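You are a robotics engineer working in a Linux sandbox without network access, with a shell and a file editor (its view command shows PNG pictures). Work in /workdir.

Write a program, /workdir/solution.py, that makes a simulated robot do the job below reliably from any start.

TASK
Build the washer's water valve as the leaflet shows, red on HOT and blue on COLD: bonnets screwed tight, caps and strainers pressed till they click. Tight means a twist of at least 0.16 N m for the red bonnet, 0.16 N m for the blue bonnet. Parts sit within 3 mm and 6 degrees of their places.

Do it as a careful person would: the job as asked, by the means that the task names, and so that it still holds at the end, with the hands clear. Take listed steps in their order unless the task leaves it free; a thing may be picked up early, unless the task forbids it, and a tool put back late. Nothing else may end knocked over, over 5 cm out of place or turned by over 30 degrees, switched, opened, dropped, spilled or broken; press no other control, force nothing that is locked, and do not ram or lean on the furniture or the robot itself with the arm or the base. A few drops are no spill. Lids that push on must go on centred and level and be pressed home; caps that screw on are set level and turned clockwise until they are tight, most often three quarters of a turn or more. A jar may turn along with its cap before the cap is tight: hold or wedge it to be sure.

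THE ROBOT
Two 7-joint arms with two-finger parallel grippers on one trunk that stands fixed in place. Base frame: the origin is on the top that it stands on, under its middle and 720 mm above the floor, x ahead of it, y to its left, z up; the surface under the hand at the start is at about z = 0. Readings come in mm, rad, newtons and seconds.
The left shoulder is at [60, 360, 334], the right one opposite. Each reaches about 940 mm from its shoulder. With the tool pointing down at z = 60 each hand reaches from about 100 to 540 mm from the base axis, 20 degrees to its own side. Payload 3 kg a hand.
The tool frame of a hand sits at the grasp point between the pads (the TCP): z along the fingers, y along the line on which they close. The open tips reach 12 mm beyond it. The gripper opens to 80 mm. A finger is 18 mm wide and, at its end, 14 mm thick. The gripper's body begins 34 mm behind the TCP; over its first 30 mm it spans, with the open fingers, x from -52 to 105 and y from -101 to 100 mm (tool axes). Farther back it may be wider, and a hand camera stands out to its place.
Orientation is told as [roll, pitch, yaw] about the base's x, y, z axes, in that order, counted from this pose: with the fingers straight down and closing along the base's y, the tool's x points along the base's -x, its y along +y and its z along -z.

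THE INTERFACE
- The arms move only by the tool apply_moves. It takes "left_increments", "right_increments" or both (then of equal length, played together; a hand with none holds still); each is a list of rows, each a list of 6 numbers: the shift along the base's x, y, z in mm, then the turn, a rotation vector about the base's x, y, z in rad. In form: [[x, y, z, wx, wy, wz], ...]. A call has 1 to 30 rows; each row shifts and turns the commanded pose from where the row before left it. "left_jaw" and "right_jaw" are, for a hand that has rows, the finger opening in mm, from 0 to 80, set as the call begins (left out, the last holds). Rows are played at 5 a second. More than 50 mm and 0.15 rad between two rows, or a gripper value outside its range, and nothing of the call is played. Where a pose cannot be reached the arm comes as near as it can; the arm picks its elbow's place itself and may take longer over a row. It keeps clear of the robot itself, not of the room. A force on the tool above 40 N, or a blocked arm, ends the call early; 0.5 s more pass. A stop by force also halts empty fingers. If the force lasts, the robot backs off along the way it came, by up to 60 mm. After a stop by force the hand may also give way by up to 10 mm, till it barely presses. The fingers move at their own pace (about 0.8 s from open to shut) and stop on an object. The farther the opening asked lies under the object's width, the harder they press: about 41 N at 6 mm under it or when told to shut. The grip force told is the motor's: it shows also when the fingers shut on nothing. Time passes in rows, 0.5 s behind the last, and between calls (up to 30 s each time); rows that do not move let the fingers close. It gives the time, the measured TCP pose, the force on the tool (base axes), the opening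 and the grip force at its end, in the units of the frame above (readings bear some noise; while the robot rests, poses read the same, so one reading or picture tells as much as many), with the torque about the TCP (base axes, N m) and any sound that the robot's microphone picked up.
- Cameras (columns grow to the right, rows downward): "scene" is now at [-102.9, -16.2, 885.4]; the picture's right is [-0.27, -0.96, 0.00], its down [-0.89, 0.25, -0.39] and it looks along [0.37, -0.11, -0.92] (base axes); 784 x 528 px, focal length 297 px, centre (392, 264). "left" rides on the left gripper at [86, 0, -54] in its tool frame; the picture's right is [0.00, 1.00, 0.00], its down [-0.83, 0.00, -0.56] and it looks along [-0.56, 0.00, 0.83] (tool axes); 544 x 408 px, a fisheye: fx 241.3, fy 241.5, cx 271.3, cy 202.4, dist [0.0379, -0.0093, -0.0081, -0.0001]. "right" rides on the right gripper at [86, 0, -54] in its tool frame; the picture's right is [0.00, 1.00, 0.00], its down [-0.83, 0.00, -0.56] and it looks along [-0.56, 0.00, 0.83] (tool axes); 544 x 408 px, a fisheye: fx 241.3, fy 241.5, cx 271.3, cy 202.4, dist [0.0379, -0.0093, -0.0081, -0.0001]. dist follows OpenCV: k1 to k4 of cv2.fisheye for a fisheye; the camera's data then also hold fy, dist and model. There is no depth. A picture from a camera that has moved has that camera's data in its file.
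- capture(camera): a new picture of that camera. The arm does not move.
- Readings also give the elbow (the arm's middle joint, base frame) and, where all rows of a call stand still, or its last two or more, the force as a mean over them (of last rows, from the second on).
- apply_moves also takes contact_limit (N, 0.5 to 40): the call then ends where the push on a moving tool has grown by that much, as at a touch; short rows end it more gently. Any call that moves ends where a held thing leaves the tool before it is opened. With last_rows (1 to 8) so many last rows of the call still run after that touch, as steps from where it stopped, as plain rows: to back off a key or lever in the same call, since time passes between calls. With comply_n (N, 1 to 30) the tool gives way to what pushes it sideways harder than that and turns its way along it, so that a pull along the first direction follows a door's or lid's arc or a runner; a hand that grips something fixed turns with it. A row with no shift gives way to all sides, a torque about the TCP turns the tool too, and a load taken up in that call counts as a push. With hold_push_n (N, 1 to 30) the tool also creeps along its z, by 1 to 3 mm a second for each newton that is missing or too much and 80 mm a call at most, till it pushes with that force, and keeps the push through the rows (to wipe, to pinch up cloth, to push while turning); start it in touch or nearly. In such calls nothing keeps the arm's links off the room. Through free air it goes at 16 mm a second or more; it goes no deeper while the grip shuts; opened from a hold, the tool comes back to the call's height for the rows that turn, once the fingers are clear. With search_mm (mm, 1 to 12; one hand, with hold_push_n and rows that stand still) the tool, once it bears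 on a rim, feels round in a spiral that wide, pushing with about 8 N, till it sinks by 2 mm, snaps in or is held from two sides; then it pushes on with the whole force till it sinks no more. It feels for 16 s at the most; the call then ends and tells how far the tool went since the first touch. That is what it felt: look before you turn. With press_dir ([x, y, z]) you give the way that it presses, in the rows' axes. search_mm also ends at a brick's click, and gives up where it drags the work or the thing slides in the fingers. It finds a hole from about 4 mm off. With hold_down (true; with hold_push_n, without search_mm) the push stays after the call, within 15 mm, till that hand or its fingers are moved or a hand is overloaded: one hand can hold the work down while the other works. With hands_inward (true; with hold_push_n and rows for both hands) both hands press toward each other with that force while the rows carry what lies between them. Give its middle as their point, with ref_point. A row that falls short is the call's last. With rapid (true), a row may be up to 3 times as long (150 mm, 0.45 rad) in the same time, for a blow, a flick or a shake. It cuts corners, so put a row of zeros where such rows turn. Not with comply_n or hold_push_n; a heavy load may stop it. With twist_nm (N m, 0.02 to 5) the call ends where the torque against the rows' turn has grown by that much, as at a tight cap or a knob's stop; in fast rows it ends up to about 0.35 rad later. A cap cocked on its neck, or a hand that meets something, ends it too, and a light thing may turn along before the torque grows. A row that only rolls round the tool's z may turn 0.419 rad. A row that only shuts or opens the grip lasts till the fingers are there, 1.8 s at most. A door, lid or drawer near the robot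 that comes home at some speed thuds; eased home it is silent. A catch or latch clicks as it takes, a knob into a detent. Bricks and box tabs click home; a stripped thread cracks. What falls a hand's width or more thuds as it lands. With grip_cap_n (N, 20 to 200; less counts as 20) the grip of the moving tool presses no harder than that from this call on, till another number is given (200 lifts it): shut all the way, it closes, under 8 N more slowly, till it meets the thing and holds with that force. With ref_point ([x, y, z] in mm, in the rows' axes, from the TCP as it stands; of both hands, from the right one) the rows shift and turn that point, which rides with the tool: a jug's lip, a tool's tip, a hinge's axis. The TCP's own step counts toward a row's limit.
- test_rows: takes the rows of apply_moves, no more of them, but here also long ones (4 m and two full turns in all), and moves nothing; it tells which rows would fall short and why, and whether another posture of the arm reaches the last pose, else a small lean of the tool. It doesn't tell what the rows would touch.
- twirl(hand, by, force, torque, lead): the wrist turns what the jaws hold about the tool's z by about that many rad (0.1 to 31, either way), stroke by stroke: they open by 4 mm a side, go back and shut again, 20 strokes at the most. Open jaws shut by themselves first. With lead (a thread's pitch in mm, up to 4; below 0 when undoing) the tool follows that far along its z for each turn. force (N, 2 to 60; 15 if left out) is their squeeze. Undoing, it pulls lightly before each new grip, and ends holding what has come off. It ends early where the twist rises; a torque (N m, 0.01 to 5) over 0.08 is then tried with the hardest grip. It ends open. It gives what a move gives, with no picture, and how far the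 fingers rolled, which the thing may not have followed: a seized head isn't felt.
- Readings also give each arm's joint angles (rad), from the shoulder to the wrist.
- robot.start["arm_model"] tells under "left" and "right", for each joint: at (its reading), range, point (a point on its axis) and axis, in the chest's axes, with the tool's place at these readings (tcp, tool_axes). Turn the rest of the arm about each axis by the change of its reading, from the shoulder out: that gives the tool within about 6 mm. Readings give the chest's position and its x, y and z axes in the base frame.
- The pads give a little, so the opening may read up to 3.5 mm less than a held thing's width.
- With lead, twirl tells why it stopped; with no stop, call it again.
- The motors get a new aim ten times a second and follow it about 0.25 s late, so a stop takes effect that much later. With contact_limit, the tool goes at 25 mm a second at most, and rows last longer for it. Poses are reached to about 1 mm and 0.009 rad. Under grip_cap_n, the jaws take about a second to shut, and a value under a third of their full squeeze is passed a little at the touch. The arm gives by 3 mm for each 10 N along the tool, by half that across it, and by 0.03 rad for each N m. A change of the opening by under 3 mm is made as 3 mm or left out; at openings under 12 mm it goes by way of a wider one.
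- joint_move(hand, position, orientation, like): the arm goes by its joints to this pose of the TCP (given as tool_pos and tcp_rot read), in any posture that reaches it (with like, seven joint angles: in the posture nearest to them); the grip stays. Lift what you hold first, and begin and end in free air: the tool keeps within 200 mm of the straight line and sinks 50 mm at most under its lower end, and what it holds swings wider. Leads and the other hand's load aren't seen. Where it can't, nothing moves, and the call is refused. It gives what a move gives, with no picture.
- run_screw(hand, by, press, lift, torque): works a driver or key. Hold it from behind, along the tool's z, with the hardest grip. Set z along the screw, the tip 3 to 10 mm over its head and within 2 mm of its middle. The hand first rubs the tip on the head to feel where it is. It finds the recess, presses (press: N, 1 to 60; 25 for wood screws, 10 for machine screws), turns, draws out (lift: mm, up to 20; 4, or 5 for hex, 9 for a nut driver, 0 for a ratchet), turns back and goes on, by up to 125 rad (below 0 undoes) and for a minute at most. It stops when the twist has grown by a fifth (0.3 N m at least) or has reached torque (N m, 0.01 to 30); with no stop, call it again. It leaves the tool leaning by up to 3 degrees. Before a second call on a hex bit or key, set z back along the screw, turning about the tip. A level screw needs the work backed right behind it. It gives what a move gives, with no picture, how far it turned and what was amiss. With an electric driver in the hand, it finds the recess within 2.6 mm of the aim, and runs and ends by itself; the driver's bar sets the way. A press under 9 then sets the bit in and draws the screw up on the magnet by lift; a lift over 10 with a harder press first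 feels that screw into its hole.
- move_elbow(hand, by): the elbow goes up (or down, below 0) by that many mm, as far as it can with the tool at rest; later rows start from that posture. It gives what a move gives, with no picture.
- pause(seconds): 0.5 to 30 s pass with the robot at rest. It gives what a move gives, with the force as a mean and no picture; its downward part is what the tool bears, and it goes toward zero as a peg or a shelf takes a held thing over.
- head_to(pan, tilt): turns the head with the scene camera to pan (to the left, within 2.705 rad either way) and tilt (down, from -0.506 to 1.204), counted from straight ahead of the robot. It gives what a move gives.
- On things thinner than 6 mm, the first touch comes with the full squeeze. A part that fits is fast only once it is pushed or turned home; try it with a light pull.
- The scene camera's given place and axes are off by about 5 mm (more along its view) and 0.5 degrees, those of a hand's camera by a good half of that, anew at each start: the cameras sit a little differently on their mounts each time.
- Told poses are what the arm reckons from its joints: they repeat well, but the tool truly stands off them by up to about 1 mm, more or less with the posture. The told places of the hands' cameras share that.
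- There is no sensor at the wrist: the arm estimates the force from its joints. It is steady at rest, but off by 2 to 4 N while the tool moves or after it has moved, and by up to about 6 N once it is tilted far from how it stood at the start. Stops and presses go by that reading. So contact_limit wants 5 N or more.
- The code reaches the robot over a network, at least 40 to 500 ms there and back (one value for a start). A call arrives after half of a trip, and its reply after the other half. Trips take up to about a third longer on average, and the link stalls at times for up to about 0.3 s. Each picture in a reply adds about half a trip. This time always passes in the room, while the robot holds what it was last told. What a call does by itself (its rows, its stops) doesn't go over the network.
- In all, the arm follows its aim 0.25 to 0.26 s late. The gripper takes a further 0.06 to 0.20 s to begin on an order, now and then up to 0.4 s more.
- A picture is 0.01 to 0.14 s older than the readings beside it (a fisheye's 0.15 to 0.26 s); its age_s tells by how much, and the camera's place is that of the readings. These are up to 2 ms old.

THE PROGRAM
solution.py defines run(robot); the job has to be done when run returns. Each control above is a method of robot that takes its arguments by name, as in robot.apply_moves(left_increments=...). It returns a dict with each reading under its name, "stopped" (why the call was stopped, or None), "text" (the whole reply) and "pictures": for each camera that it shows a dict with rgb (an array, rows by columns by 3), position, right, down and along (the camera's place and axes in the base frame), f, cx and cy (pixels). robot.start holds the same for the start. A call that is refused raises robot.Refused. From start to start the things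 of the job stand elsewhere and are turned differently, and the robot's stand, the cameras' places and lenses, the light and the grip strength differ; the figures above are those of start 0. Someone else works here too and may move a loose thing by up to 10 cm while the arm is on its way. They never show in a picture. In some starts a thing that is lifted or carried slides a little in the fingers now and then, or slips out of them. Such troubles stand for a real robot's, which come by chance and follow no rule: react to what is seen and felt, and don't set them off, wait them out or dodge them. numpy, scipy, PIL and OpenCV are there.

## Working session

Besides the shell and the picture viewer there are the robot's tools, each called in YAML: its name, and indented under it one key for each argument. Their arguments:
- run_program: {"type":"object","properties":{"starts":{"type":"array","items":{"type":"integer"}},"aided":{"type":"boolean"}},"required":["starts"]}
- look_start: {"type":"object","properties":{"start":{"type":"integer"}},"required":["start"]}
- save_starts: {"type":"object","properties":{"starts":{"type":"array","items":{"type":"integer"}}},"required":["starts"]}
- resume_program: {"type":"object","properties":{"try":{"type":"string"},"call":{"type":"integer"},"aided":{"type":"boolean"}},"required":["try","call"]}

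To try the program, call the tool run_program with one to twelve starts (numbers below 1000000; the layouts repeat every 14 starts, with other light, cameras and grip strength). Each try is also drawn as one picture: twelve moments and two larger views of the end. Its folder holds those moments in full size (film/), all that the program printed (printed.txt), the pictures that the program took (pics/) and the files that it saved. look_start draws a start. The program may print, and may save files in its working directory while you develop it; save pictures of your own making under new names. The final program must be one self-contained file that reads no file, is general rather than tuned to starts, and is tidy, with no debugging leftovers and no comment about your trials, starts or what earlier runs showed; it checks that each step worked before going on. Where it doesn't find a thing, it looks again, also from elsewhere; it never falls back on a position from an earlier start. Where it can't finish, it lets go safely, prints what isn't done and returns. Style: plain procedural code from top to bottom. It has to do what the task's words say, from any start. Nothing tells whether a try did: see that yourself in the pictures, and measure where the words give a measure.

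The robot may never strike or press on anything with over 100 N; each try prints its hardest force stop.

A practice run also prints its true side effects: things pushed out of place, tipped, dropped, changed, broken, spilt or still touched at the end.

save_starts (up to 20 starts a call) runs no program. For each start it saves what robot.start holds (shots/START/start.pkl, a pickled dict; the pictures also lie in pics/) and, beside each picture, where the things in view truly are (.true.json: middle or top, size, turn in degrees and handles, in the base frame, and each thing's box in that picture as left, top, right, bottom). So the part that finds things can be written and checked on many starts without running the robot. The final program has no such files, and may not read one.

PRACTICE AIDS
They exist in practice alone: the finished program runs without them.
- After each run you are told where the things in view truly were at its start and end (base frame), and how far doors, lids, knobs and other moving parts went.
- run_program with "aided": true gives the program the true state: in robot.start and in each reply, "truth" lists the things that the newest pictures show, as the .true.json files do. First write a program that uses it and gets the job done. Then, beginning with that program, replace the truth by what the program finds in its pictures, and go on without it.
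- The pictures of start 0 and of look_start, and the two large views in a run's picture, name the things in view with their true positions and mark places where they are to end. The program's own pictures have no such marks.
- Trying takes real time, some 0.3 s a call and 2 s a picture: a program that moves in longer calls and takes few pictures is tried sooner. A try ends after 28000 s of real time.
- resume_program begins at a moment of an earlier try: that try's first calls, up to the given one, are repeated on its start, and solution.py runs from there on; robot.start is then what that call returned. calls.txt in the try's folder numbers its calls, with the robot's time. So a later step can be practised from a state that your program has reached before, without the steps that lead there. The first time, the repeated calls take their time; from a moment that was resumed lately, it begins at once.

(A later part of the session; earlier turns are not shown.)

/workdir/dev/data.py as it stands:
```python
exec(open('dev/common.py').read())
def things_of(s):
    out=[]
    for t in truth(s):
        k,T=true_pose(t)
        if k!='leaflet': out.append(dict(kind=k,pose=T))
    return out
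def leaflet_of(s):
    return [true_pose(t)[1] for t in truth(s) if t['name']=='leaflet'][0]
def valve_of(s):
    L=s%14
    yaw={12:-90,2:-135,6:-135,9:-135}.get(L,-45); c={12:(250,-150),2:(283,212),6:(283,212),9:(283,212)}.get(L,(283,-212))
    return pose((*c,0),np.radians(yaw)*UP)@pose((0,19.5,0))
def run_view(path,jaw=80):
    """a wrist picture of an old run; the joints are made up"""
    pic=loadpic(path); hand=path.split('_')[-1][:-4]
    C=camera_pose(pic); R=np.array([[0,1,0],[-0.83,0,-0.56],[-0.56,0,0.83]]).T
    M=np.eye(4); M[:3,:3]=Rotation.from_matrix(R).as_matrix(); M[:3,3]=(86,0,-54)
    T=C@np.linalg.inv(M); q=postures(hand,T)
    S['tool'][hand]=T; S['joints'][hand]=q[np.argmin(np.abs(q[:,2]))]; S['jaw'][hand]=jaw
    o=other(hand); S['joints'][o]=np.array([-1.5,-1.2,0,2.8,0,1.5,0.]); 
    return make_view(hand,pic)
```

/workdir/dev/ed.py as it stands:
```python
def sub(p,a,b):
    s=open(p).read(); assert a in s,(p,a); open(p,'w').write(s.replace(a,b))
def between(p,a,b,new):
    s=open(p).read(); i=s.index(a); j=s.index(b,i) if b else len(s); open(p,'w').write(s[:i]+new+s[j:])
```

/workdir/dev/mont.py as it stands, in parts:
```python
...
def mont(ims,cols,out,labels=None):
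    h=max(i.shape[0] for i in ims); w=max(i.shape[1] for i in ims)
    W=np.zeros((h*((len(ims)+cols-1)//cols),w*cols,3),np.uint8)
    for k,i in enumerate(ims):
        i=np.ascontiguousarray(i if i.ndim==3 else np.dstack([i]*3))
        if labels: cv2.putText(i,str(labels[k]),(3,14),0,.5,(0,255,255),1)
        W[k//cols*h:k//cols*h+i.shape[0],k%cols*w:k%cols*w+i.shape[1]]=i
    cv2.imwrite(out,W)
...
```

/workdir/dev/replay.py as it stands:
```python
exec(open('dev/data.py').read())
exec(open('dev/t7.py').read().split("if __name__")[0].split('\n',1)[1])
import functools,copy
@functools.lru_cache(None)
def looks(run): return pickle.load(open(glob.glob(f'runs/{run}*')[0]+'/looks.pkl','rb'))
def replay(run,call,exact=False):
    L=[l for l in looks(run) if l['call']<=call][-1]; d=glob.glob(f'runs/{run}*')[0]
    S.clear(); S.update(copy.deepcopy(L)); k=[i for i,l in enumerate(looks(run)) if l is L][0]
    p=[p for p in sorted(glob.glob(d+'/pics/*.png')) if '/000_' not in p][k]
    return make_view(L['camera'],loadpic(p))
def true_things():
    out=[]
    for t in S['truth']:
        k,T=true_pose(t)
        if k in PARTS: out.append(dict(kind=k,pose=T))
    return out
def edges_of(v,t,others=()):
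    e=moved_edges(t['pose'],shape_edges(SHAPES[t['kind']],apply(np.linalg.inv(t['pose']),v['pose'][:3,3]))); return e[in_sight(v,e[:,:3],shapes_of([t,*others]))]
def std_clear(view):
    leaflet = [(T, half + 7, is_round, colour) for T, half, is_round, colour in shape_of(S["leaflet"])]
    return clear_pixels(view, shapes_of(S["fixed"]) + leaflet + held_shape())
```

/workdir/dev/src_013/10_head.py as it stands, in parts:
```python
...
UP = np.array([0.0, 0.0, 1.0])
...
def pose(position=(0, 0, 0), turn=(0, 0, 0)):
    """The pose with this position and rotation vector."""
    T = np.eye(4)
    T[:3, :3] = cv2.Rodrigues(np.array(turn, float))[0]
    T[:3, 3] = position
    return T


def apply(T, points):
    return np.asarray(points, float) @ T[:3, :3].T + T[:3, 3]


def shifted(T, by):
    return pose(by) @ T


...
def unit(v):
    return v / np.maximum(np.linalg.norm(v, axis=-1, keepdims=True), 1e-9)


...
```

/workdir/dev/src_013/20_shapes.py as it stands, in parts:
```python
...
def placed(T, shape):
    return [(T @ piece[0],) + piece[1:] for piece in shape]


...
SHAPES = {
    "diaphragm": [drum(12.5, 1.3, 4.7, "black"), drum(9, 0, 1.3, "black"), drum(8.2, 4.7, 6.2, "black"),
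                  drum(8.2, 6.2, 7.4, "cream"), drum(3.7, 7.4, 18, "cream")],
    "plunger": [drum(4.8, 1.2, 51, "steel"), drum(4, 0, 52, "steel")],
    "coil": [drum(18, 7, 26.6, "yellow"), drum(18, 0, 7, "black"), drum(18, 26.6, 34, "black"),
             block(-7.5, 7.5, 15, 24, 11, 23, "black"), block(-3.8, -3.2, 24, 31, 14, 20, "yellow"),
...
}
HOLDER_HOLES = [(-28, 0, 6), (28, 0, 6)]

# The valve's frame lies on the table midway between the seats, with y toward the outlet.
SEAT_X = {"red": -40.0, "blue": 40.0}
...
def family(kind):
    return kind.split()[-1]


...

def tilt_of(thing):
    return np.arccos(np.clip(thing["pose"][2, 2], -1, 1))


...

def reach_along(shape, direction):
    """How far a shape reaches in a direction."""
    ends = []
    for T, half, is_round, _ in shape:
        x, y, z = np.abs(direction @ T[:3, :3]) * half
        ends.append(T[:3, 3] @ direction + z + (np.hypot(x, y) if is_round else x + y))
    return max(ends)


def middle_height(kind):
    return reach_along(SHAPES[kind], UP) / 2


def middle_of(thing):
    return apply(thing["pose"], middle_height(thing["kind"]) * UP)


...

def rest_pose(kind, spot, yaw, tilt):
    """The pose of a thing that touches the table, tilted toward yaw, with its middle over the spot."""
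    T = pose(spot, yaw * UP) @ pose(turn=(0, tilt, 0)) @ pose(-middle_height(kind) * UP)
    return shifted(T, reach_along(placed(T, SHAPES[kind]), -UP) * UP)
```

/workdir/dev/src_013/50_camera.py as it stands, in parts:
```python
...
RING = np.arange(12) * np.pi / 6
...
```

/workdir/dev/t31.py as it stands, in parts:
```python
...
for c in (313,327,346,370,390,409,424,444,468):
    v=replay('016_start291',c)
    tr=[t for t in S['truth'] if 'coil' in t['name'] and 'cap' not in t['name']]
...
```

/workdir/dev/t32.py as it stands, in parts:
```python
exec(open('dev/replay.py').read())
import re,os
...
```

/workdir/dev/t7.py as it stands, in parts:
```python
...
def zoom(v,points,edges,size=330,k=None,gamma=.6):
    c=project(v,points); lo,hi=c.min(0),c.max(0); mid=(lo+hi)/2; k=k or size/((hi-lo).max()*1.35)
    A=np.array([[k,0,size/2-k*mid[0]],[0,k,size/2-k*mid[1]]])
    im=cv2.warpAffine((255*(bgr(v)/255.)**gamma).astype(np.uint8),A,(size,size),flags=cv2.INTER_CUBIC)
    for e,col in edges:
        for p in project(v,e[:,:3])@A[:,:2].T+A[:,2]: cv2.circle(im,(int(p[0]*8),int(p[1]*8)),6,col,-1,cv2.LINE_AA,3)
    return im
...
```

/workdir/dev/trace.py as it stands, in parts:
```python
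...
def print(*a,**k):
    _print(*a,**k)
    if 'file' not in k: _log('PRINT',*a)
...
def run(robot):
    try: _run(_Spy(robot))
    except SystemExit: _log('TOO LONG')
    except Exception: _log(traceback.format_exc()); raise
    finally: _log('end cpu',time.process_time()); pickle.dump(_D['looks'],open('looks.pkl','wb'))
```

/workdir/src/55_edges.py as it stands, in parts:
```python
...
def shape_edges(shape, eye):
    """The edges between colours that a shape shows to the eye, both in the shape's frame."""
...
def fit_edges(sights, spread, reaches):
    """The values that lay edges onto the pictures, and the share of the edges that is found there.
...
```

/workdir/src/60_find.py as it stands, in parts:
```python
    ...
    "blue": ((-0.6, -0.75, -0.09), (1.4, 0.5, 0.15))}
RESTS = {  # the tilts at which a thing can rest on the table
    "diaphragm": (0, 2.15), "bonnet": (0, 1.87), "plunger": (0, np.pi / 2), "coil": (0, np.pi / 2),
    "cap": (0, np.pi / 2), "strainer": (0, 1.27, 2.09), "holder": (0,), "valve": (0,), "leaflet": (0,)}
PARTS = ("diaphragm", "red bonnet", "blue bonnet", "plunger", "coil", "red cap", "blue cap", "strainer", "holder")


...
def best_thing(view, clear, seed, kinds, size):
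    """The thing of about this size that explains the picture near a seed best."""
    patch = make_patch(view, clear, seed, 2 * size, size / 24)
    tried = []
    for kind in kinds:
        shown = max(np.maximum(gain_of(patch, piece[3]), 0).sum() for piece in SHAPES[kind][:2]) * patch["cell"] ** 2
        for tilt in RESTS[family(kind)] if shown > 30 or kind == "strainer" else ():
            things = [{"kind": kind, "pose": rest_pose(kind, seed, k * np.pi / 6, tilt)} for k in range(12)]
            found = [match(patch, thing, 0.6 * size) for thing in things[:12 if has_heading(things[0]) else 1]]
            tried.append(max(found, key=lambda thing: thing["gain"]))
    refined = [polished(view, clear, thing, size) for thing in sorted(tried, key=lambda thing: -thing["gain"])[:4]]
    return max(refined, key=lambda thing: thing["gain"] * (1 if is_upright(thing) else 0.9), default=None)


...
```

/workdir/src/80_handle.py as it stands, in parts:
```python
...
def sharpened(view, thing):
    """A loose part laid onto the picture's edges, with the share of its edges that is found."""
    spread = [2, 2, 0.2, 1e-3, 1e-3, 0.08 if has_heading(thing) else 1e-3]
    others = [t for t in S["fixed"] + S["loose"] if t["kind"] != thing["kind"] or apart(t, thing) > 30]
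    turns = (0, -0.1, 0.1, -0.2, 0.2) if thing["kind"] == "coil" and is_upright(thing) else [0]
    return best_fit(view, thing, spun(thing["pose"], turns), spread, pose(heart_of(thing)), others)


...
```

```bash
cd /workdir; for f in runs/017*/log.txt; do echo $f; grep -h -A1 "DROPPED\|trouble" $f | grep -v "^--" | sed 's/\.0,/,/g; s/\.0\]/]/g' | awk '/DROPPED/{printf "%s ",$0;next}{print}' | cut -c1-190 | sed 's/\[ *[0-9]* *[0-9]*s\] *//2; s/DROPPED//; s/  */ /g'; done
```

```text
runs/017_start420/log.txt
[ 49 129s] plunger 0.12 rest [([373, -326, 5], 135, 90), ([457, -338, 32], -71, 0), ([448, -311, 11], -71, 0)] from [ 440.6 -284.6 59. ]
[ 66 171s] plunger 0.06 rest [([373, -326, 5], 135, 90), ([457, -338, 32], -76, 0), ([448, -312, 11], -72, 0)] from [ 458.5 -337.8 59. ]
[ 87 218s] coil 0.35 rest [([448, -216, 17], -157, 180)] from [ 505.4 -194.6 32. ]
[107 262s] coil 0.34 rest [([39, 102, 15], 29, 90)] from [ 70.5 114.2 32. ]
[131 311s] red cap 0.45 rest [([63, -175, 13], -138, 0)] from [ -50.2 -156.6 22. ]
[152 373s] strainer 0.44 rest [([417, -195, 14], 61, 0)] from [ 410.6 -188.4 28.5]
[174 421s] strainer 0.18 rest [([604, -406, 12], -119, 73)] from [ 542.9 -458.4 28.5]
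[192 457s] diaphragm 0.26 rest [([565, -404, 8], 110, 127)] from [ 556.9 -401.7 20.5]
[211 501s] diaphragm 0.45 rest [([275, 79, 8], 134, 127)] from [291.4 65.3 20.5]
runs/017_start421/log.txt
[ 56 153s] plunger 0.07 rest [([271, -365, 5], -18, 90), ([409, -399, 32], -43, 0), ([389, -380, 11], -43, 0)] from [ 368.6 -362.3 59. ]
[ 74 205s] plunger 0.04 rest [([271, -365, 5], -18, 90), ([397, -384, 27], 44, 90), ([389, -380, 11], -43, 0)] from [ 409.8 -398.4 59. ]
[ 99 269s] red cap 0.40 rest [([199, -32, 13], -100, 0)] from [ 113.4 -129.4 22. ]
[117 304s] blue cap 0.17 rest [([695, -302, 13], -128, 0)] from [ 626.9 -396.5 22. ]
[137 351s] strainer 0.45 rest [([144, 78, 14], 169, 0)] from [144.7 0.7 28.5]
[157 394s] strainer 0.16 rest [([609, -494, 14], 117, 0)] from [ 602.7 -467.5 28.5]
[175 437s] diaphragm 0.32 rest [([388, -95, 8], -69, 127)] from [401.1 -85.6 20.5]
[193 477s] diaphragm 0.36 rest [([565, -235, 8], 125, 127)] from [ 565.7 -235.4 20.5]
runs/017_start422/log.txt
[ 50 124s] plunger 0.11 rest [([181, 82, 5], -142, 90), ([109, 96, 32], -151, 0), ([133, 110, 11], -151, 0)] from [158.3 122.7 59. ]
[ 68 158s] plunger 0.04 rest [([181, 82, 5], -142, 90), ([123, 115, 27], 123, 90), ([133, 110, 11], -151, 0)] from [109.3 96. 59. ]
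[ 89 199s] coil 0.40 rest [([535, 326, 17], -156, 0)] from [542.5 282.2 32. ]
[107 230s] red cap 0.29 rest [([744, 505, 13], -109, 0)] from [623.1 438.8 22. ]
[126 267s] blue cap 0.16 rest [([220, -30, 13], -125, 180)] from [153.9 -59.3 22. ]
[144 311s] strainer 0.32 rest [([322, 11, 14], -23, 0)] from [328. 16.2 28.5]
[165 356s] strainer 0.26 rest [([490, 293, 12], -131, 73)] from [483.4 400.4 28.5]
[184 391s] diaphragm 0.45 rest [([346, 126, 8], 149, 127)] from [334.7 117.7 20.5]
[204 429s] diaphragm 0.40 rest [([55, -133, 8], 106, 127)] from [ 57.5 -130.8 20.5]
runs/017_start423/log.txt
[ 52 142s] plunger 0.10 rest [([508, -189, 5], 136, 90), ([517, -260, 32], -12, 0), ([489, -255, 11], -12, 0)] from [ 462.2 -248.7 59. ]
[ 70 178s] plunger 0.05 rest [([508, -189, 5], 136, 90), ([512, -252, 39], 0, 27), ([489, -255, 11], -12, 0)] from [ 517.7 -261.1 59. ]
[ 87 215s] trouble the coil slipped out of the fingers
[ 88 217s] pick coil right [ 633.9 -421.3 32. ] lean -0.00 tilt 0.00
[104 252s] coil 0.23 rest [([563, -432, 15], 85, 90)] from [ 633.9 -421.3 32. ]
[125 301s] red cap 0.45 rest [([172, -100, 13], 142, 88)] from [ 156.8 -136.8 22. ]
[140 335s] strainer 0.35 rest [([415, -324, 12], -80, 73)] from [ 423.4 -311.7 28.5]
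[160 381s] diaphragm 0.25 rest [([306, 1, 8], -101, 127)] from [295.2 10.5 20.5]
[180 428s] diaphragm 0.39 rest [([363, -359, 9], -111, 180)] from [ 350.1 -364.4 20.5]
runs/017_start425/log.txt
[ 47 126s] plunger 0.11 rest [([430, -309, 27], -128, 90), ([452, -337, 32], -40, 0), ([430, -320, 11], -39, 0)] from [ 408.1 -303.3 59. ]
[ 65 162s] plunger 0.11 rest [([451, -279, 5], 52, 90), ([460, -244, 5], -28, 90), ([430, -320, 11], -39, 0)] from [ 451.9 -338.9 59. ]
[ 90 227s] coil 0.41 rest [([424, -163, 15], 10, 90)] from [ 426.8 -177.6 32. ]
[109 269s] red cap 0.19 rest [([320, -122, 13], -177, 89)] from [ 333.3 -115. 22. ]
[127 318s] blue cap 0.37 rest [([397, -449, 13], -104, 0)] from [ 372.3 -364.2 22. ]
[149 371s] strainer 0.42 rest [] from [ 513.3 -325.3 28.5]
[167 410s] diaphragm 0.23 rest [([145, 36, 9], -50, 0)] from [167.8 49. 20.5]
[181 438s] trouble the hand is stopped on its way down to the diaphragm
[183 442s] end cpu 193.225917685
runs/017_start426/log.txt
[ 60 175s] plunger 0.06 rest [([147, 75, 32], -168, 0), ([93, 58, 32], -162, 0), ([120, 66, 11], -162, 0)] from [145.8 74.6 59. ]
[ 79 223s] coil 0.38 rest [([516, 402, 17], -87, 0), ([456, 352, 17], 97, 0)] from [379.9 340. 32. ]
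[104 286s] coil 0.36 rest [([528, 477, 17], 54, 180), ([456, 352, 17], 97, 0)] from [509.5 400.9 32. ]
[124 332s] red cap 0.42 rest [([402, 355, 13], 21, 180)] from [389.1 418.2 22. ]
[146 404s] blue cap 0.32 rest [([-103, 189, 13], 71, 0)] from [-97.9 173.1 22. ]
[171 467s] strainer 0.34 rest [([193, 376, 12], -173, 73)] from [217.6 261.5 28.5]
[186 502s] diaphragm 0.34 rest [([391, 100, 8], 1, 127)] from [395.4 98.2 20.5]
[204 552s] diaphragm 0.39 rest [([449, 283, 8], 16, 127)] from [450.7 266.9 20.5]
runs/017_start427/log.txt
[ 54 134s] plunger 0.12 rest [([420, -431, 32], -63, 0), ([407, -406, 11], -63, 0)] from [ 396.1 -382.1 59. ]
[ 67 162s] trouble the plunger slipped out of the fingers
[ 69 165s] pick coil right [355.7 -90.5 32. ] lean -0.00 tilt 0.00
[ 85 192s] coil 0.39 rest [([361, -109, 17], -9, 0)] from [355.5 -91.2 32. ]
[104 232s] coil 0.42 rest [([147, 141, 17], 80, 0)] from [141.3 139.6 32. ]
[132 284s] blue cap 0.28 rest [([60, -97, 13], 37, 90)] from [ 120.3 -190.2 22. ]
[150 318s] strainer 0.34 rest [([289, -114, 12], -143, 73)] from [276.8 -85.5 28.5]
[169 354s] strainer 0.28 rest [([303, -323, 12], 50, 73)] from [ 309.7 -323.8 28.5]
[191 399s] diaphragm 0.25 rest [([470, -347, 9], 117, 0)] from [ 479.4 -341.9 20.5]
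[217 464s] diaphragm 0.21 rest [([102, -101, 9], 19, 0)] from [ 95.3 -107.2 20.5]
runs/017_start429/log.txt
[ 74 157s] plunger 0.10 rest [([229, 43, 16], -134, 120), ([199, -20, 32], -149, 0), ([223, -6, 11], -149, 0)] from [245.1 8.7 59. ]
[ 92 191s] plunger 0.04 rest [([229, 43, 16], -134, 120), ([216, -11, 27], -60, 90), ([223, -6, 11], -149, 0)] from [197.2 -20.4 59. ]
[111 227s] coil 0.26 rest [([415, 354, 17], -117, 180)] from [431. 288.2 32. ]
[129 268s] red cap 0.43 rest [([343, 293, 13], 19, 89)] from [379. 354.5 22. ]
[147 302s] blue cap 0.38 rest [([365, 128, 13], 70, 180)] from [414.2 157. 22. ]
[168 346s] strainer 0.29 rest [([433, 472, 12], 163, 73)] from [352.6 440.1 28.5]
[186 379s] diaphragm 0.17 rest [([610, 317, 8], -10, 127)] from [603.6 310.3 20.5]
[206 414s] diaphragm 0.20 rest [([31, -114, 9], 74, 0)] from [ 24. -114.5 20.5]
runs/017_start430/log.txt
[ 54 141s] plunger 0.12 rest [([458, -289, 5], -134, 90), ([461, -388, 32], -54, 0), ([444, -365, 11], -54, 0)] from [ 428.6 -343.6 59. ]
[ 72 179s] plunger 0.07 rest [([458, -289, 5], -134, 90), ([371, -430, 5], 122, 90), ([444, -365, 11], -54, 0)] from [ 460. -388.7 59. ]
[ 90 221s] coil 0.42 rest [([482, -213, 17], -92, 0)] from [ 450.6 -206.4 32. ]
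[108 264s] coil 0.48 rest [([651, -399, 17], -179, 180)] from [ 567.1 -429.9 32. ]
[127 305s] blue cap 0.39 rest [([367, -372, 13], -27, 88)] from [ 345.1 -373.1 22. ]
[145 344s] strainer 0.40 rest [([229, -147, 17], 40, 0)] from [ 158.9 -220.3 28.5]
[162 375s] strainer 0.34 rest [([-28, -52, 14], -34, 0)] from [ 11. -172.1 28.5]
[194 443s] diaphragm 0.42 rest [([288, -407, 8], 171, 127)] from [ 291.4 -397.9 20.5]
[211 480s] diaphragm 0.30 rest [([125, -36, 9], 54, 0)] from [127.4 -35.1 20.5]
runs/017_start432/log.txt
[ 53 134s] coil 0.43 rest [([205, 100, 17], 8, 180)] from [156.7 -16.5 32. ]
[ 68 174s] trouble the coil slipped out of the fingers
[ 70 177s] pick red cap right [ 353.1 -200.4 22. ] lean -0.00 tilt 0.00
[ 84 200s] red cap 0.27 rest [([433, -234, 13], 105, 0)] from [ 353.1 -200.4 22. ]
[110 264s] strainer 0.25 rest [([84, -74, 12], -58, 73)] from [ 97.8 -158.5 28.5]
[131 298s] strainer 0.22 rest [([389, 215, 14], -136, 0)] from [369.4 199.9 28.5]
[149 329s] diaphragm 0.50 rest [([398, 48, 8], 20, 127)] from [394.7 33.6 20.5]
[170 372s] diaphragm 0.30 rest [([455, -470, 8], 58, 127)] from [ 453.1 -472.6 20.5]
```

```bash
cd /workdir; cat > dev/t33.py <<'E'
exec(open('dev/replay.py').read())
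ims=[];lab=[]
def show(run,c,p,r=22,nxt=(0,1)):
    L=[l['call'] for l in looks(run) if l['call']>c]
    for k in nxt:
        v=replay(run,L[k]); pts=np.array(p,float)+np.array([(x,y,z) for x in(-r,r) for y in (-r,r) for z in (-10,10)])
        ims.append(zoom(v,pts,[],270)); lab.append(f'{run[-3:]}:{L[k]}')
show('017_start420',87,(448,-216,17)); show('017_start430',90,(482,-213,17)); show('017_start429',111,(415,354,17))
show('017_start422',126,(220,-30,13),16); show('017_start429',147,(365,128,13),16); show('017_start426',124,(402,355,13),16)
show('017_start423',70,(512,-252,39),35); show('017_start429',92,(225,20,20),50); show('017_start422',68,(133,110,20),50)
show('017_start423',180,(363,-359,9),14); show('017_start423',160,(306,1,9),14); show('017_start430',145,(229,-147,17),30)
mont(ims,6,'a.png',lab)
E
python dev/t33.py
```

```text
Traceback (most recent call last):
  File "/workdir/dev/t33.py", line 11, in <module>
    show('017_start423',180,(363,-359,9),14); show('017_start423',160,(306,1,9),14); show('017_start430',145,(229,-147,17),30)
    ~~~~^^^^^^^^^^^^^^^^^^^^^^^^^^^^^^^^^^^^
  File "/workdir/dev/t33.py", line 6, in show
    v=replay(run,L[k]); pts=np.array(p,float)+np.array([(x,y,z) for x in(-r,r) for y in (-r,r) for z in (-10,10)])
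                 ~^^^
IndexError: list index out of range
```

View /workdir/a.png

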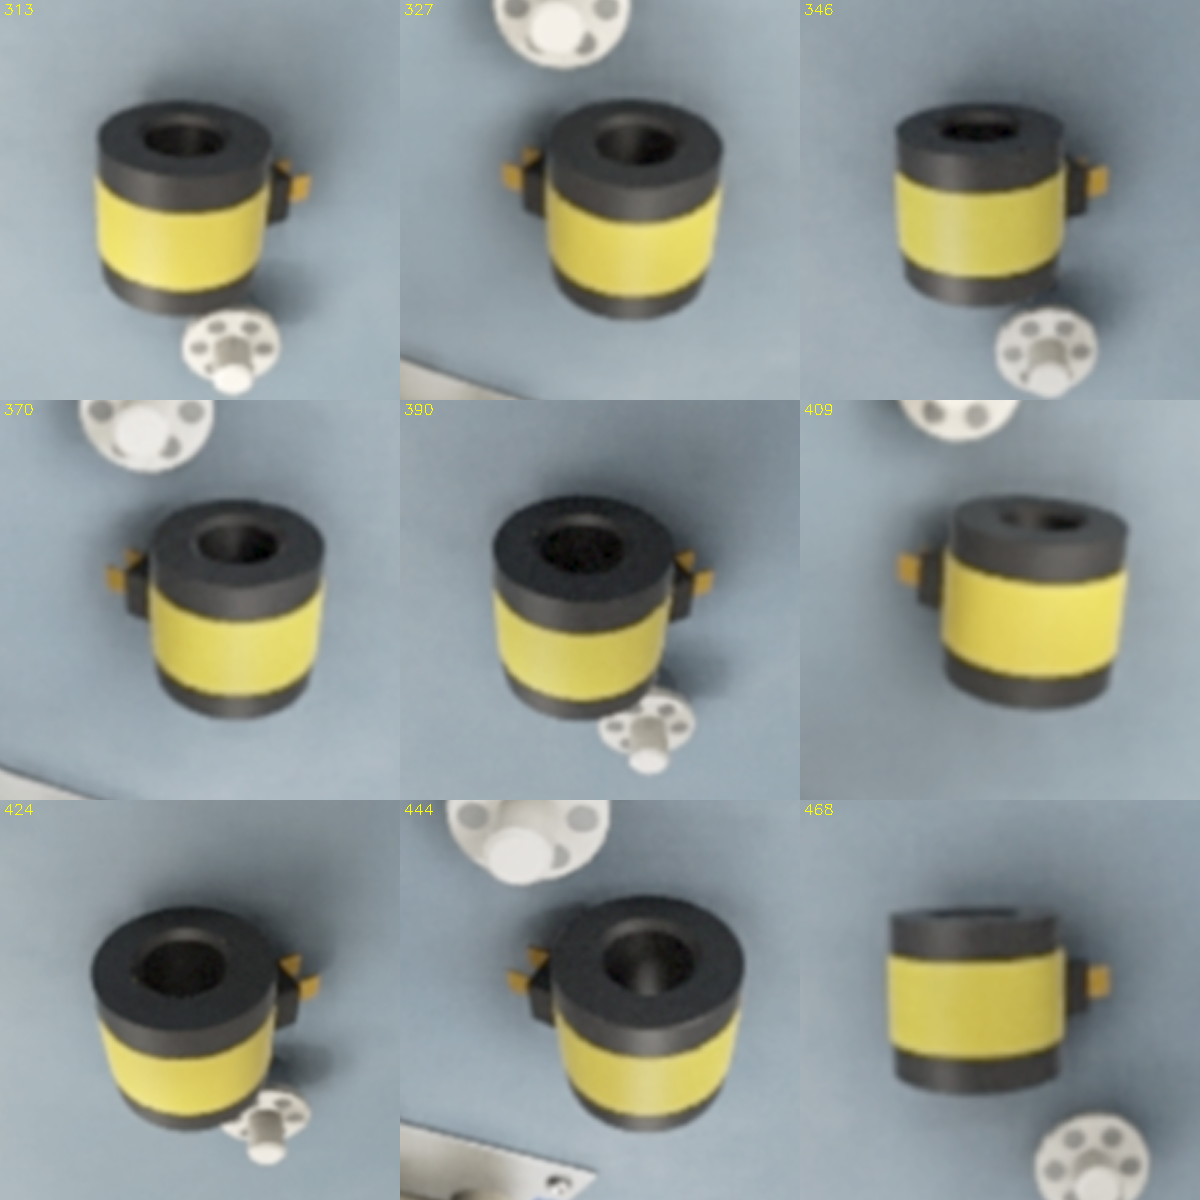

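```bash
cd /workdir; sed -i "s/v=replay(run,L\[k\])/k=min(k,len(L)-1); v=replay(run,L[k])/" dev/t33.py; python dev/t33.py
```

```text
(no output)
```

View /workdir/a.png

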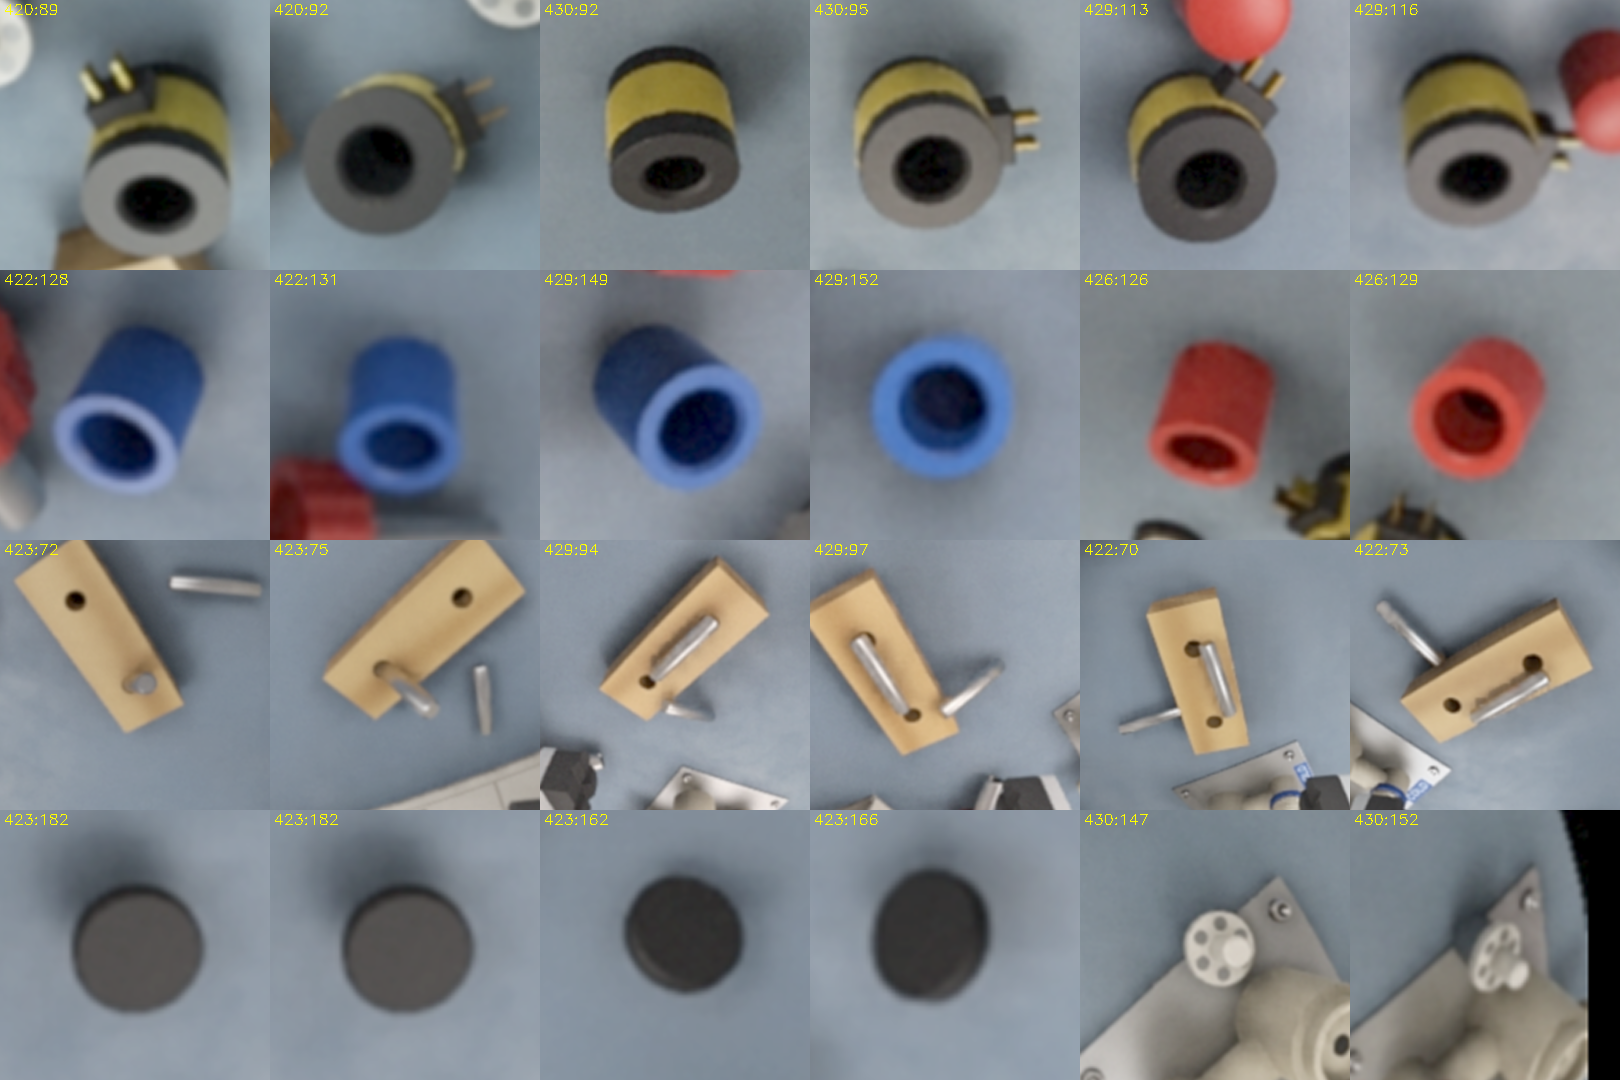

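```bash
cd /workdir; rm -rf dev/src_016; cp -r src dev/src_016; cat > dev/e1.py <<'E'
exec(open('dev/ed.py').read())
p='src/20_shapes.py'
between(p,'def tilt_of(thing):','def reach_along','''def tilt_of(T):
    return np.arccos(np.clip(T[2, 2], -1, 1))


def is_upright(thing):
    return tilt_of(thing["pose"]) < 0.4


def is_lying(thing):
    return 0.4 <= tilt_of(thing["pose"]) < 2.8


def has_heading(thing):
    return is_lying(thing) or thing["kind"] in ("coil", "holder", "valve", "leaflet")


''')
between(p,'def rest_pose',None,'''def end_for_end(thing):
    return thing["pose"] @ pose(2 * middle_height(thing["kind"]) * UP, (0, np.pi, 0))


def attitudes(kind):
    """The ways in which a thing can stand or lie; a lying coil rolls onto its terminals."""
    return [pose(turn=(0, tilt, 0)) @ pose(turn=-0.49 * UP * (kind == "coil" and tilt > 0))
            for tilt in RESTS[family(kind)][:2]]


def settled(kind, T):
    """The attitude that a part takes when it is let go in a pose."""
    fall = min((rest - tilt_of(T) for rest in RESTS[family(kind)]), key=abs)
    return pose(turn=fall * unit(np.cross(UP, T[:3, 2]))) @ T


def rest_pose(kind, spot, yaw, attitude):
    """The pose of a thing that touches the table with its middle over the spot, in an attitude turned by yaw."""
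    T = pose(spot, yaw * UP) @ shifted(attitude, -attitude[:3, 3]) @ pose(-middle_height(kind) * UP)
    return shifted(T, reach_along(placed(T, SHAPES[kind]), -UP) * UP)


''')
sub(p,'''# The valve's frame lies''','''RESTS = {  # the tilts at which a thing can rest on the table
    "diaphragm": (0, 2.2), "bonnet": (0, 1.87), "plunger": (0, np.pi / 2), "coil": (0, np.pi / 2),
    "cap": (0, np.pi / 2, np.pi), "strainer": (0, 1.27), "holder": (0,), "valve": (0,), "leaflet": (0,)}

# The valve's frame lies''')
sub(p,'HOLDER_HOLES = [(-28, 0, 6), (28, 0, 6)]\n\n','HOLDER_HOLES = [(-28, 0, 6), (28, 0, 6)]\n')
p='src/60_find.py'
between(p,'RESTS = {','PARTS =','')
sub(p,'''        for tilt in RESTS[family(kind)] if shown > 30 or kind == "strainer" else ():
            things = [{"kind": kind, "pose": rest_pose(kind, seed, k * np.pi / 6, tilt)} for k in range(12)]
''','''        for attitude in attitudes(kind) if shown > 30 or kind == "strainer" else ():
            things = [{"kind": kind, "pose": rest_pose(kind, seed, yaw, attitude)} for yaw in RING]
''')
E
python dev/e1.py; grep -n "tilt_of\|rest_pose\|\"tilt\"" src/*.py | cut -c1-150
cat > dev/t34.py <<'E'
exec(open('dev/replay.py').read())
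# is the coil the same at both ends?  fit the lying coil, then the terminals' place along the axis
base=copy.deepcopy(SHAPES['coil']); ims=[];lab=[]
for run,calls,p in (('016_start291',(313,327,346,370,390,409,424,444,468),(398,-359,15)),('017_start425',(92,95),(424,-163,15)),('017_start420',(109,112),(39,102,15)),('017_start423',(106,109),(563,-432,15))):
  for c in calls:
    v=replay(run,c+(0 if run[2]=='6' else 1)); clear=std_clear(v)
    t=best_thing(v,clear,np.array(p,float),['coil'],42); t=sharpened(v,t)
    shape=SHAPES['coil']; e=shape_edges(shape,apply(np.linalg.inv(t['pose']),v['pose'][:3,3]))
    term=e[e[:,1]>19.5]
    vals,sh=fit_edges([(term,lambda T:placed(t['pose'],shape[:3]),lambda x:(v,t['pose']@pose((0,0,x[0]),(0,0,x[1]))))],[2,.05],(4,3,2,2))
    facing=unit(v['pose'][:3,3]-middle_of(t))@t['pose'][:3,2]
    print(run,c,f"tilt {tilt_of(t['pose']):.2f} axis {np.degrees(np.arctan2(t['pose'][1,2],t['pose'][0,2])):.0f} mid",middle_of(t).round(1),f"share {t['share']:.2f} facing {facing:.2f} terminals",vals,round(sh,2))
    ims.append(zoom(v,edges_of(v,t)[:,:3],[(edges_of(v,t),(0,255,0))],300)); lab.append(str(c))
mont(ims,5,'a.png',lab)
E
python dev/t34.py
```

```text
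src/20_shapes.py:72:def tilt_of(T):
src/20_shapes.py:77:    return tilt_of(thing["pose"]) < 0.4
src/20_shapes.py:81:    return 0.4 <= tilt_of(thing["pose"]) < 2.8
src/20_shapes.py:121:    fall = min((rest - tilt_of(T) for rest in RESTS[family(kind)]), key=abs)
src/20_shapes.py:125:def rest_pose(kind, spot, yaw, attitude):
src/60_find.py:121:            things = [{"kind": kind, "pose": rest_pose(kind, seed, yaw, attitude)} for yaw in RING]
src/70_choose.py:124:    lean, tilt = np.arcsin(tool[2, 0]), tilt_of(thing)
src/70_choose.py:162:        after = {"kind": kind, "pose": rest_pose(kind, spot, 0, settled)}
src/70_choose.py:165:        tools = [rest_pose(kind, spot, yaw, tilt) @ np.linalg.inv(in_hand) for yaw in SPINS]
src/70_choose.py:167:            after = {"kind": kind, "pose": rest_pose(kind, spot, heading(tool @ in_hand), settled)}
src/70_choose.py:175:    plunger["pose"] = rest_pose("plunger", middle_of(plunger), heading(plunger["pose"]) + np.pi, np.pi / 2)
src/70_choose.py:197:                if best_put(hand, thing, np.linalg.inv(tool) @ thing["pose"], tilt_of(thing), posture):
src/70_choose.py:198:                    return hand, tool, posture, tilt_of(thing)
src/80_handle.py:64:    S["held"] = {"kind": kind, "pose": in_hand, "tilt": tilt_of(thing)}
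src/85_fit.py:19:    put(hand, held["tilt"])
src/90_run.py:9:            put(hand, S["held"]["tilt"])
016_start291 313 tilt 1.57 axis -22 mid [ 395.2 -354.6   18. ] share 0.74 facing -0.52 terminals [-0.19  0.03] 0.83
016_start291 327 tilt 1.57 axis -22 mid [ 393.6 -354.2   18.1] share 0.86 facing 0.59 terminals [0.19 0.04] 0.83
016_start291 346 tilt 1.57 axis -22 mid [ 394.7 -355.9   18. ] share 0.72 facing -0.40 terminals [-0.26  0.05] 0.79
016_start291 370 tilt 1.57 axis -20 mid [ 392.4 -359.    18. ] share 0.92 facing 0.58 terminals [-0.06  0.03] 0.82
016_start291 390 tilt 1.57 axis -20 mid [ 393.3 -359.7   18.1] share 0.76 facing -0.66 terminals [0.1  0.03] 0.77
016_start291 409 tilt 1.57 axis -19 mid [ 393.3 -359.3   18. ] share 0.86 facing 0.35 terminals [0.15 0.04] 0.92
016_start291 424 tilt 1.57 axis -20 mid [ 395.9 -360.9   18.2] share 0.70 facing -0.74 terminals [-0.21  0.04] 0.72
016_start291 444 tilt 1.57 axis -16 mid [ 390.2 -362.6   18.2] share 0.90 facing 0.76 terminals [0.11 0.03] 0.73
016_start291 468 tilt 1.57 axis -22 mid [ 392.7 -364.7   17.9] share 0.75 facing -0.18 terminals [-0.03  0.03] 0.98
017_start425 92 tilt 1.57 axis 99 mid [ 429.4 -162.6   17.8] share 0.74 facing -0.22 terminals [ 0.37 -0.01] 0.84
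017_start425 95 tilt 1.57 axis 99 mid [ 428.8 -163.1   17.9] share 0.93 facing -0.52 terminals [0.03 0.02] 0.82
017_start420 109 tilt 1.57 axis 119 mid [ 44.2 105.1  17.9] share 0.86 facing 0.35 terminals [0. 0.] 0.0
017_start420 112 tilt 1.57 axis 119 mid [ 44.2 105.1  17.9] share 0.86 facing 0.35 terminals [0. 0.] 0.0
017_start423 106 tilt 1.57 axis 175 mid [ 563.2 -426.4   17.9] share 0.76 facing -0.21 terminals [0. 0.] 0.0
017_start423 109 tilt 1.57 axis 176 mid [ 563.2 -426.7   18. ] share 0.83 facing -0.55 terminals [0.23 0.03] 0.81
```

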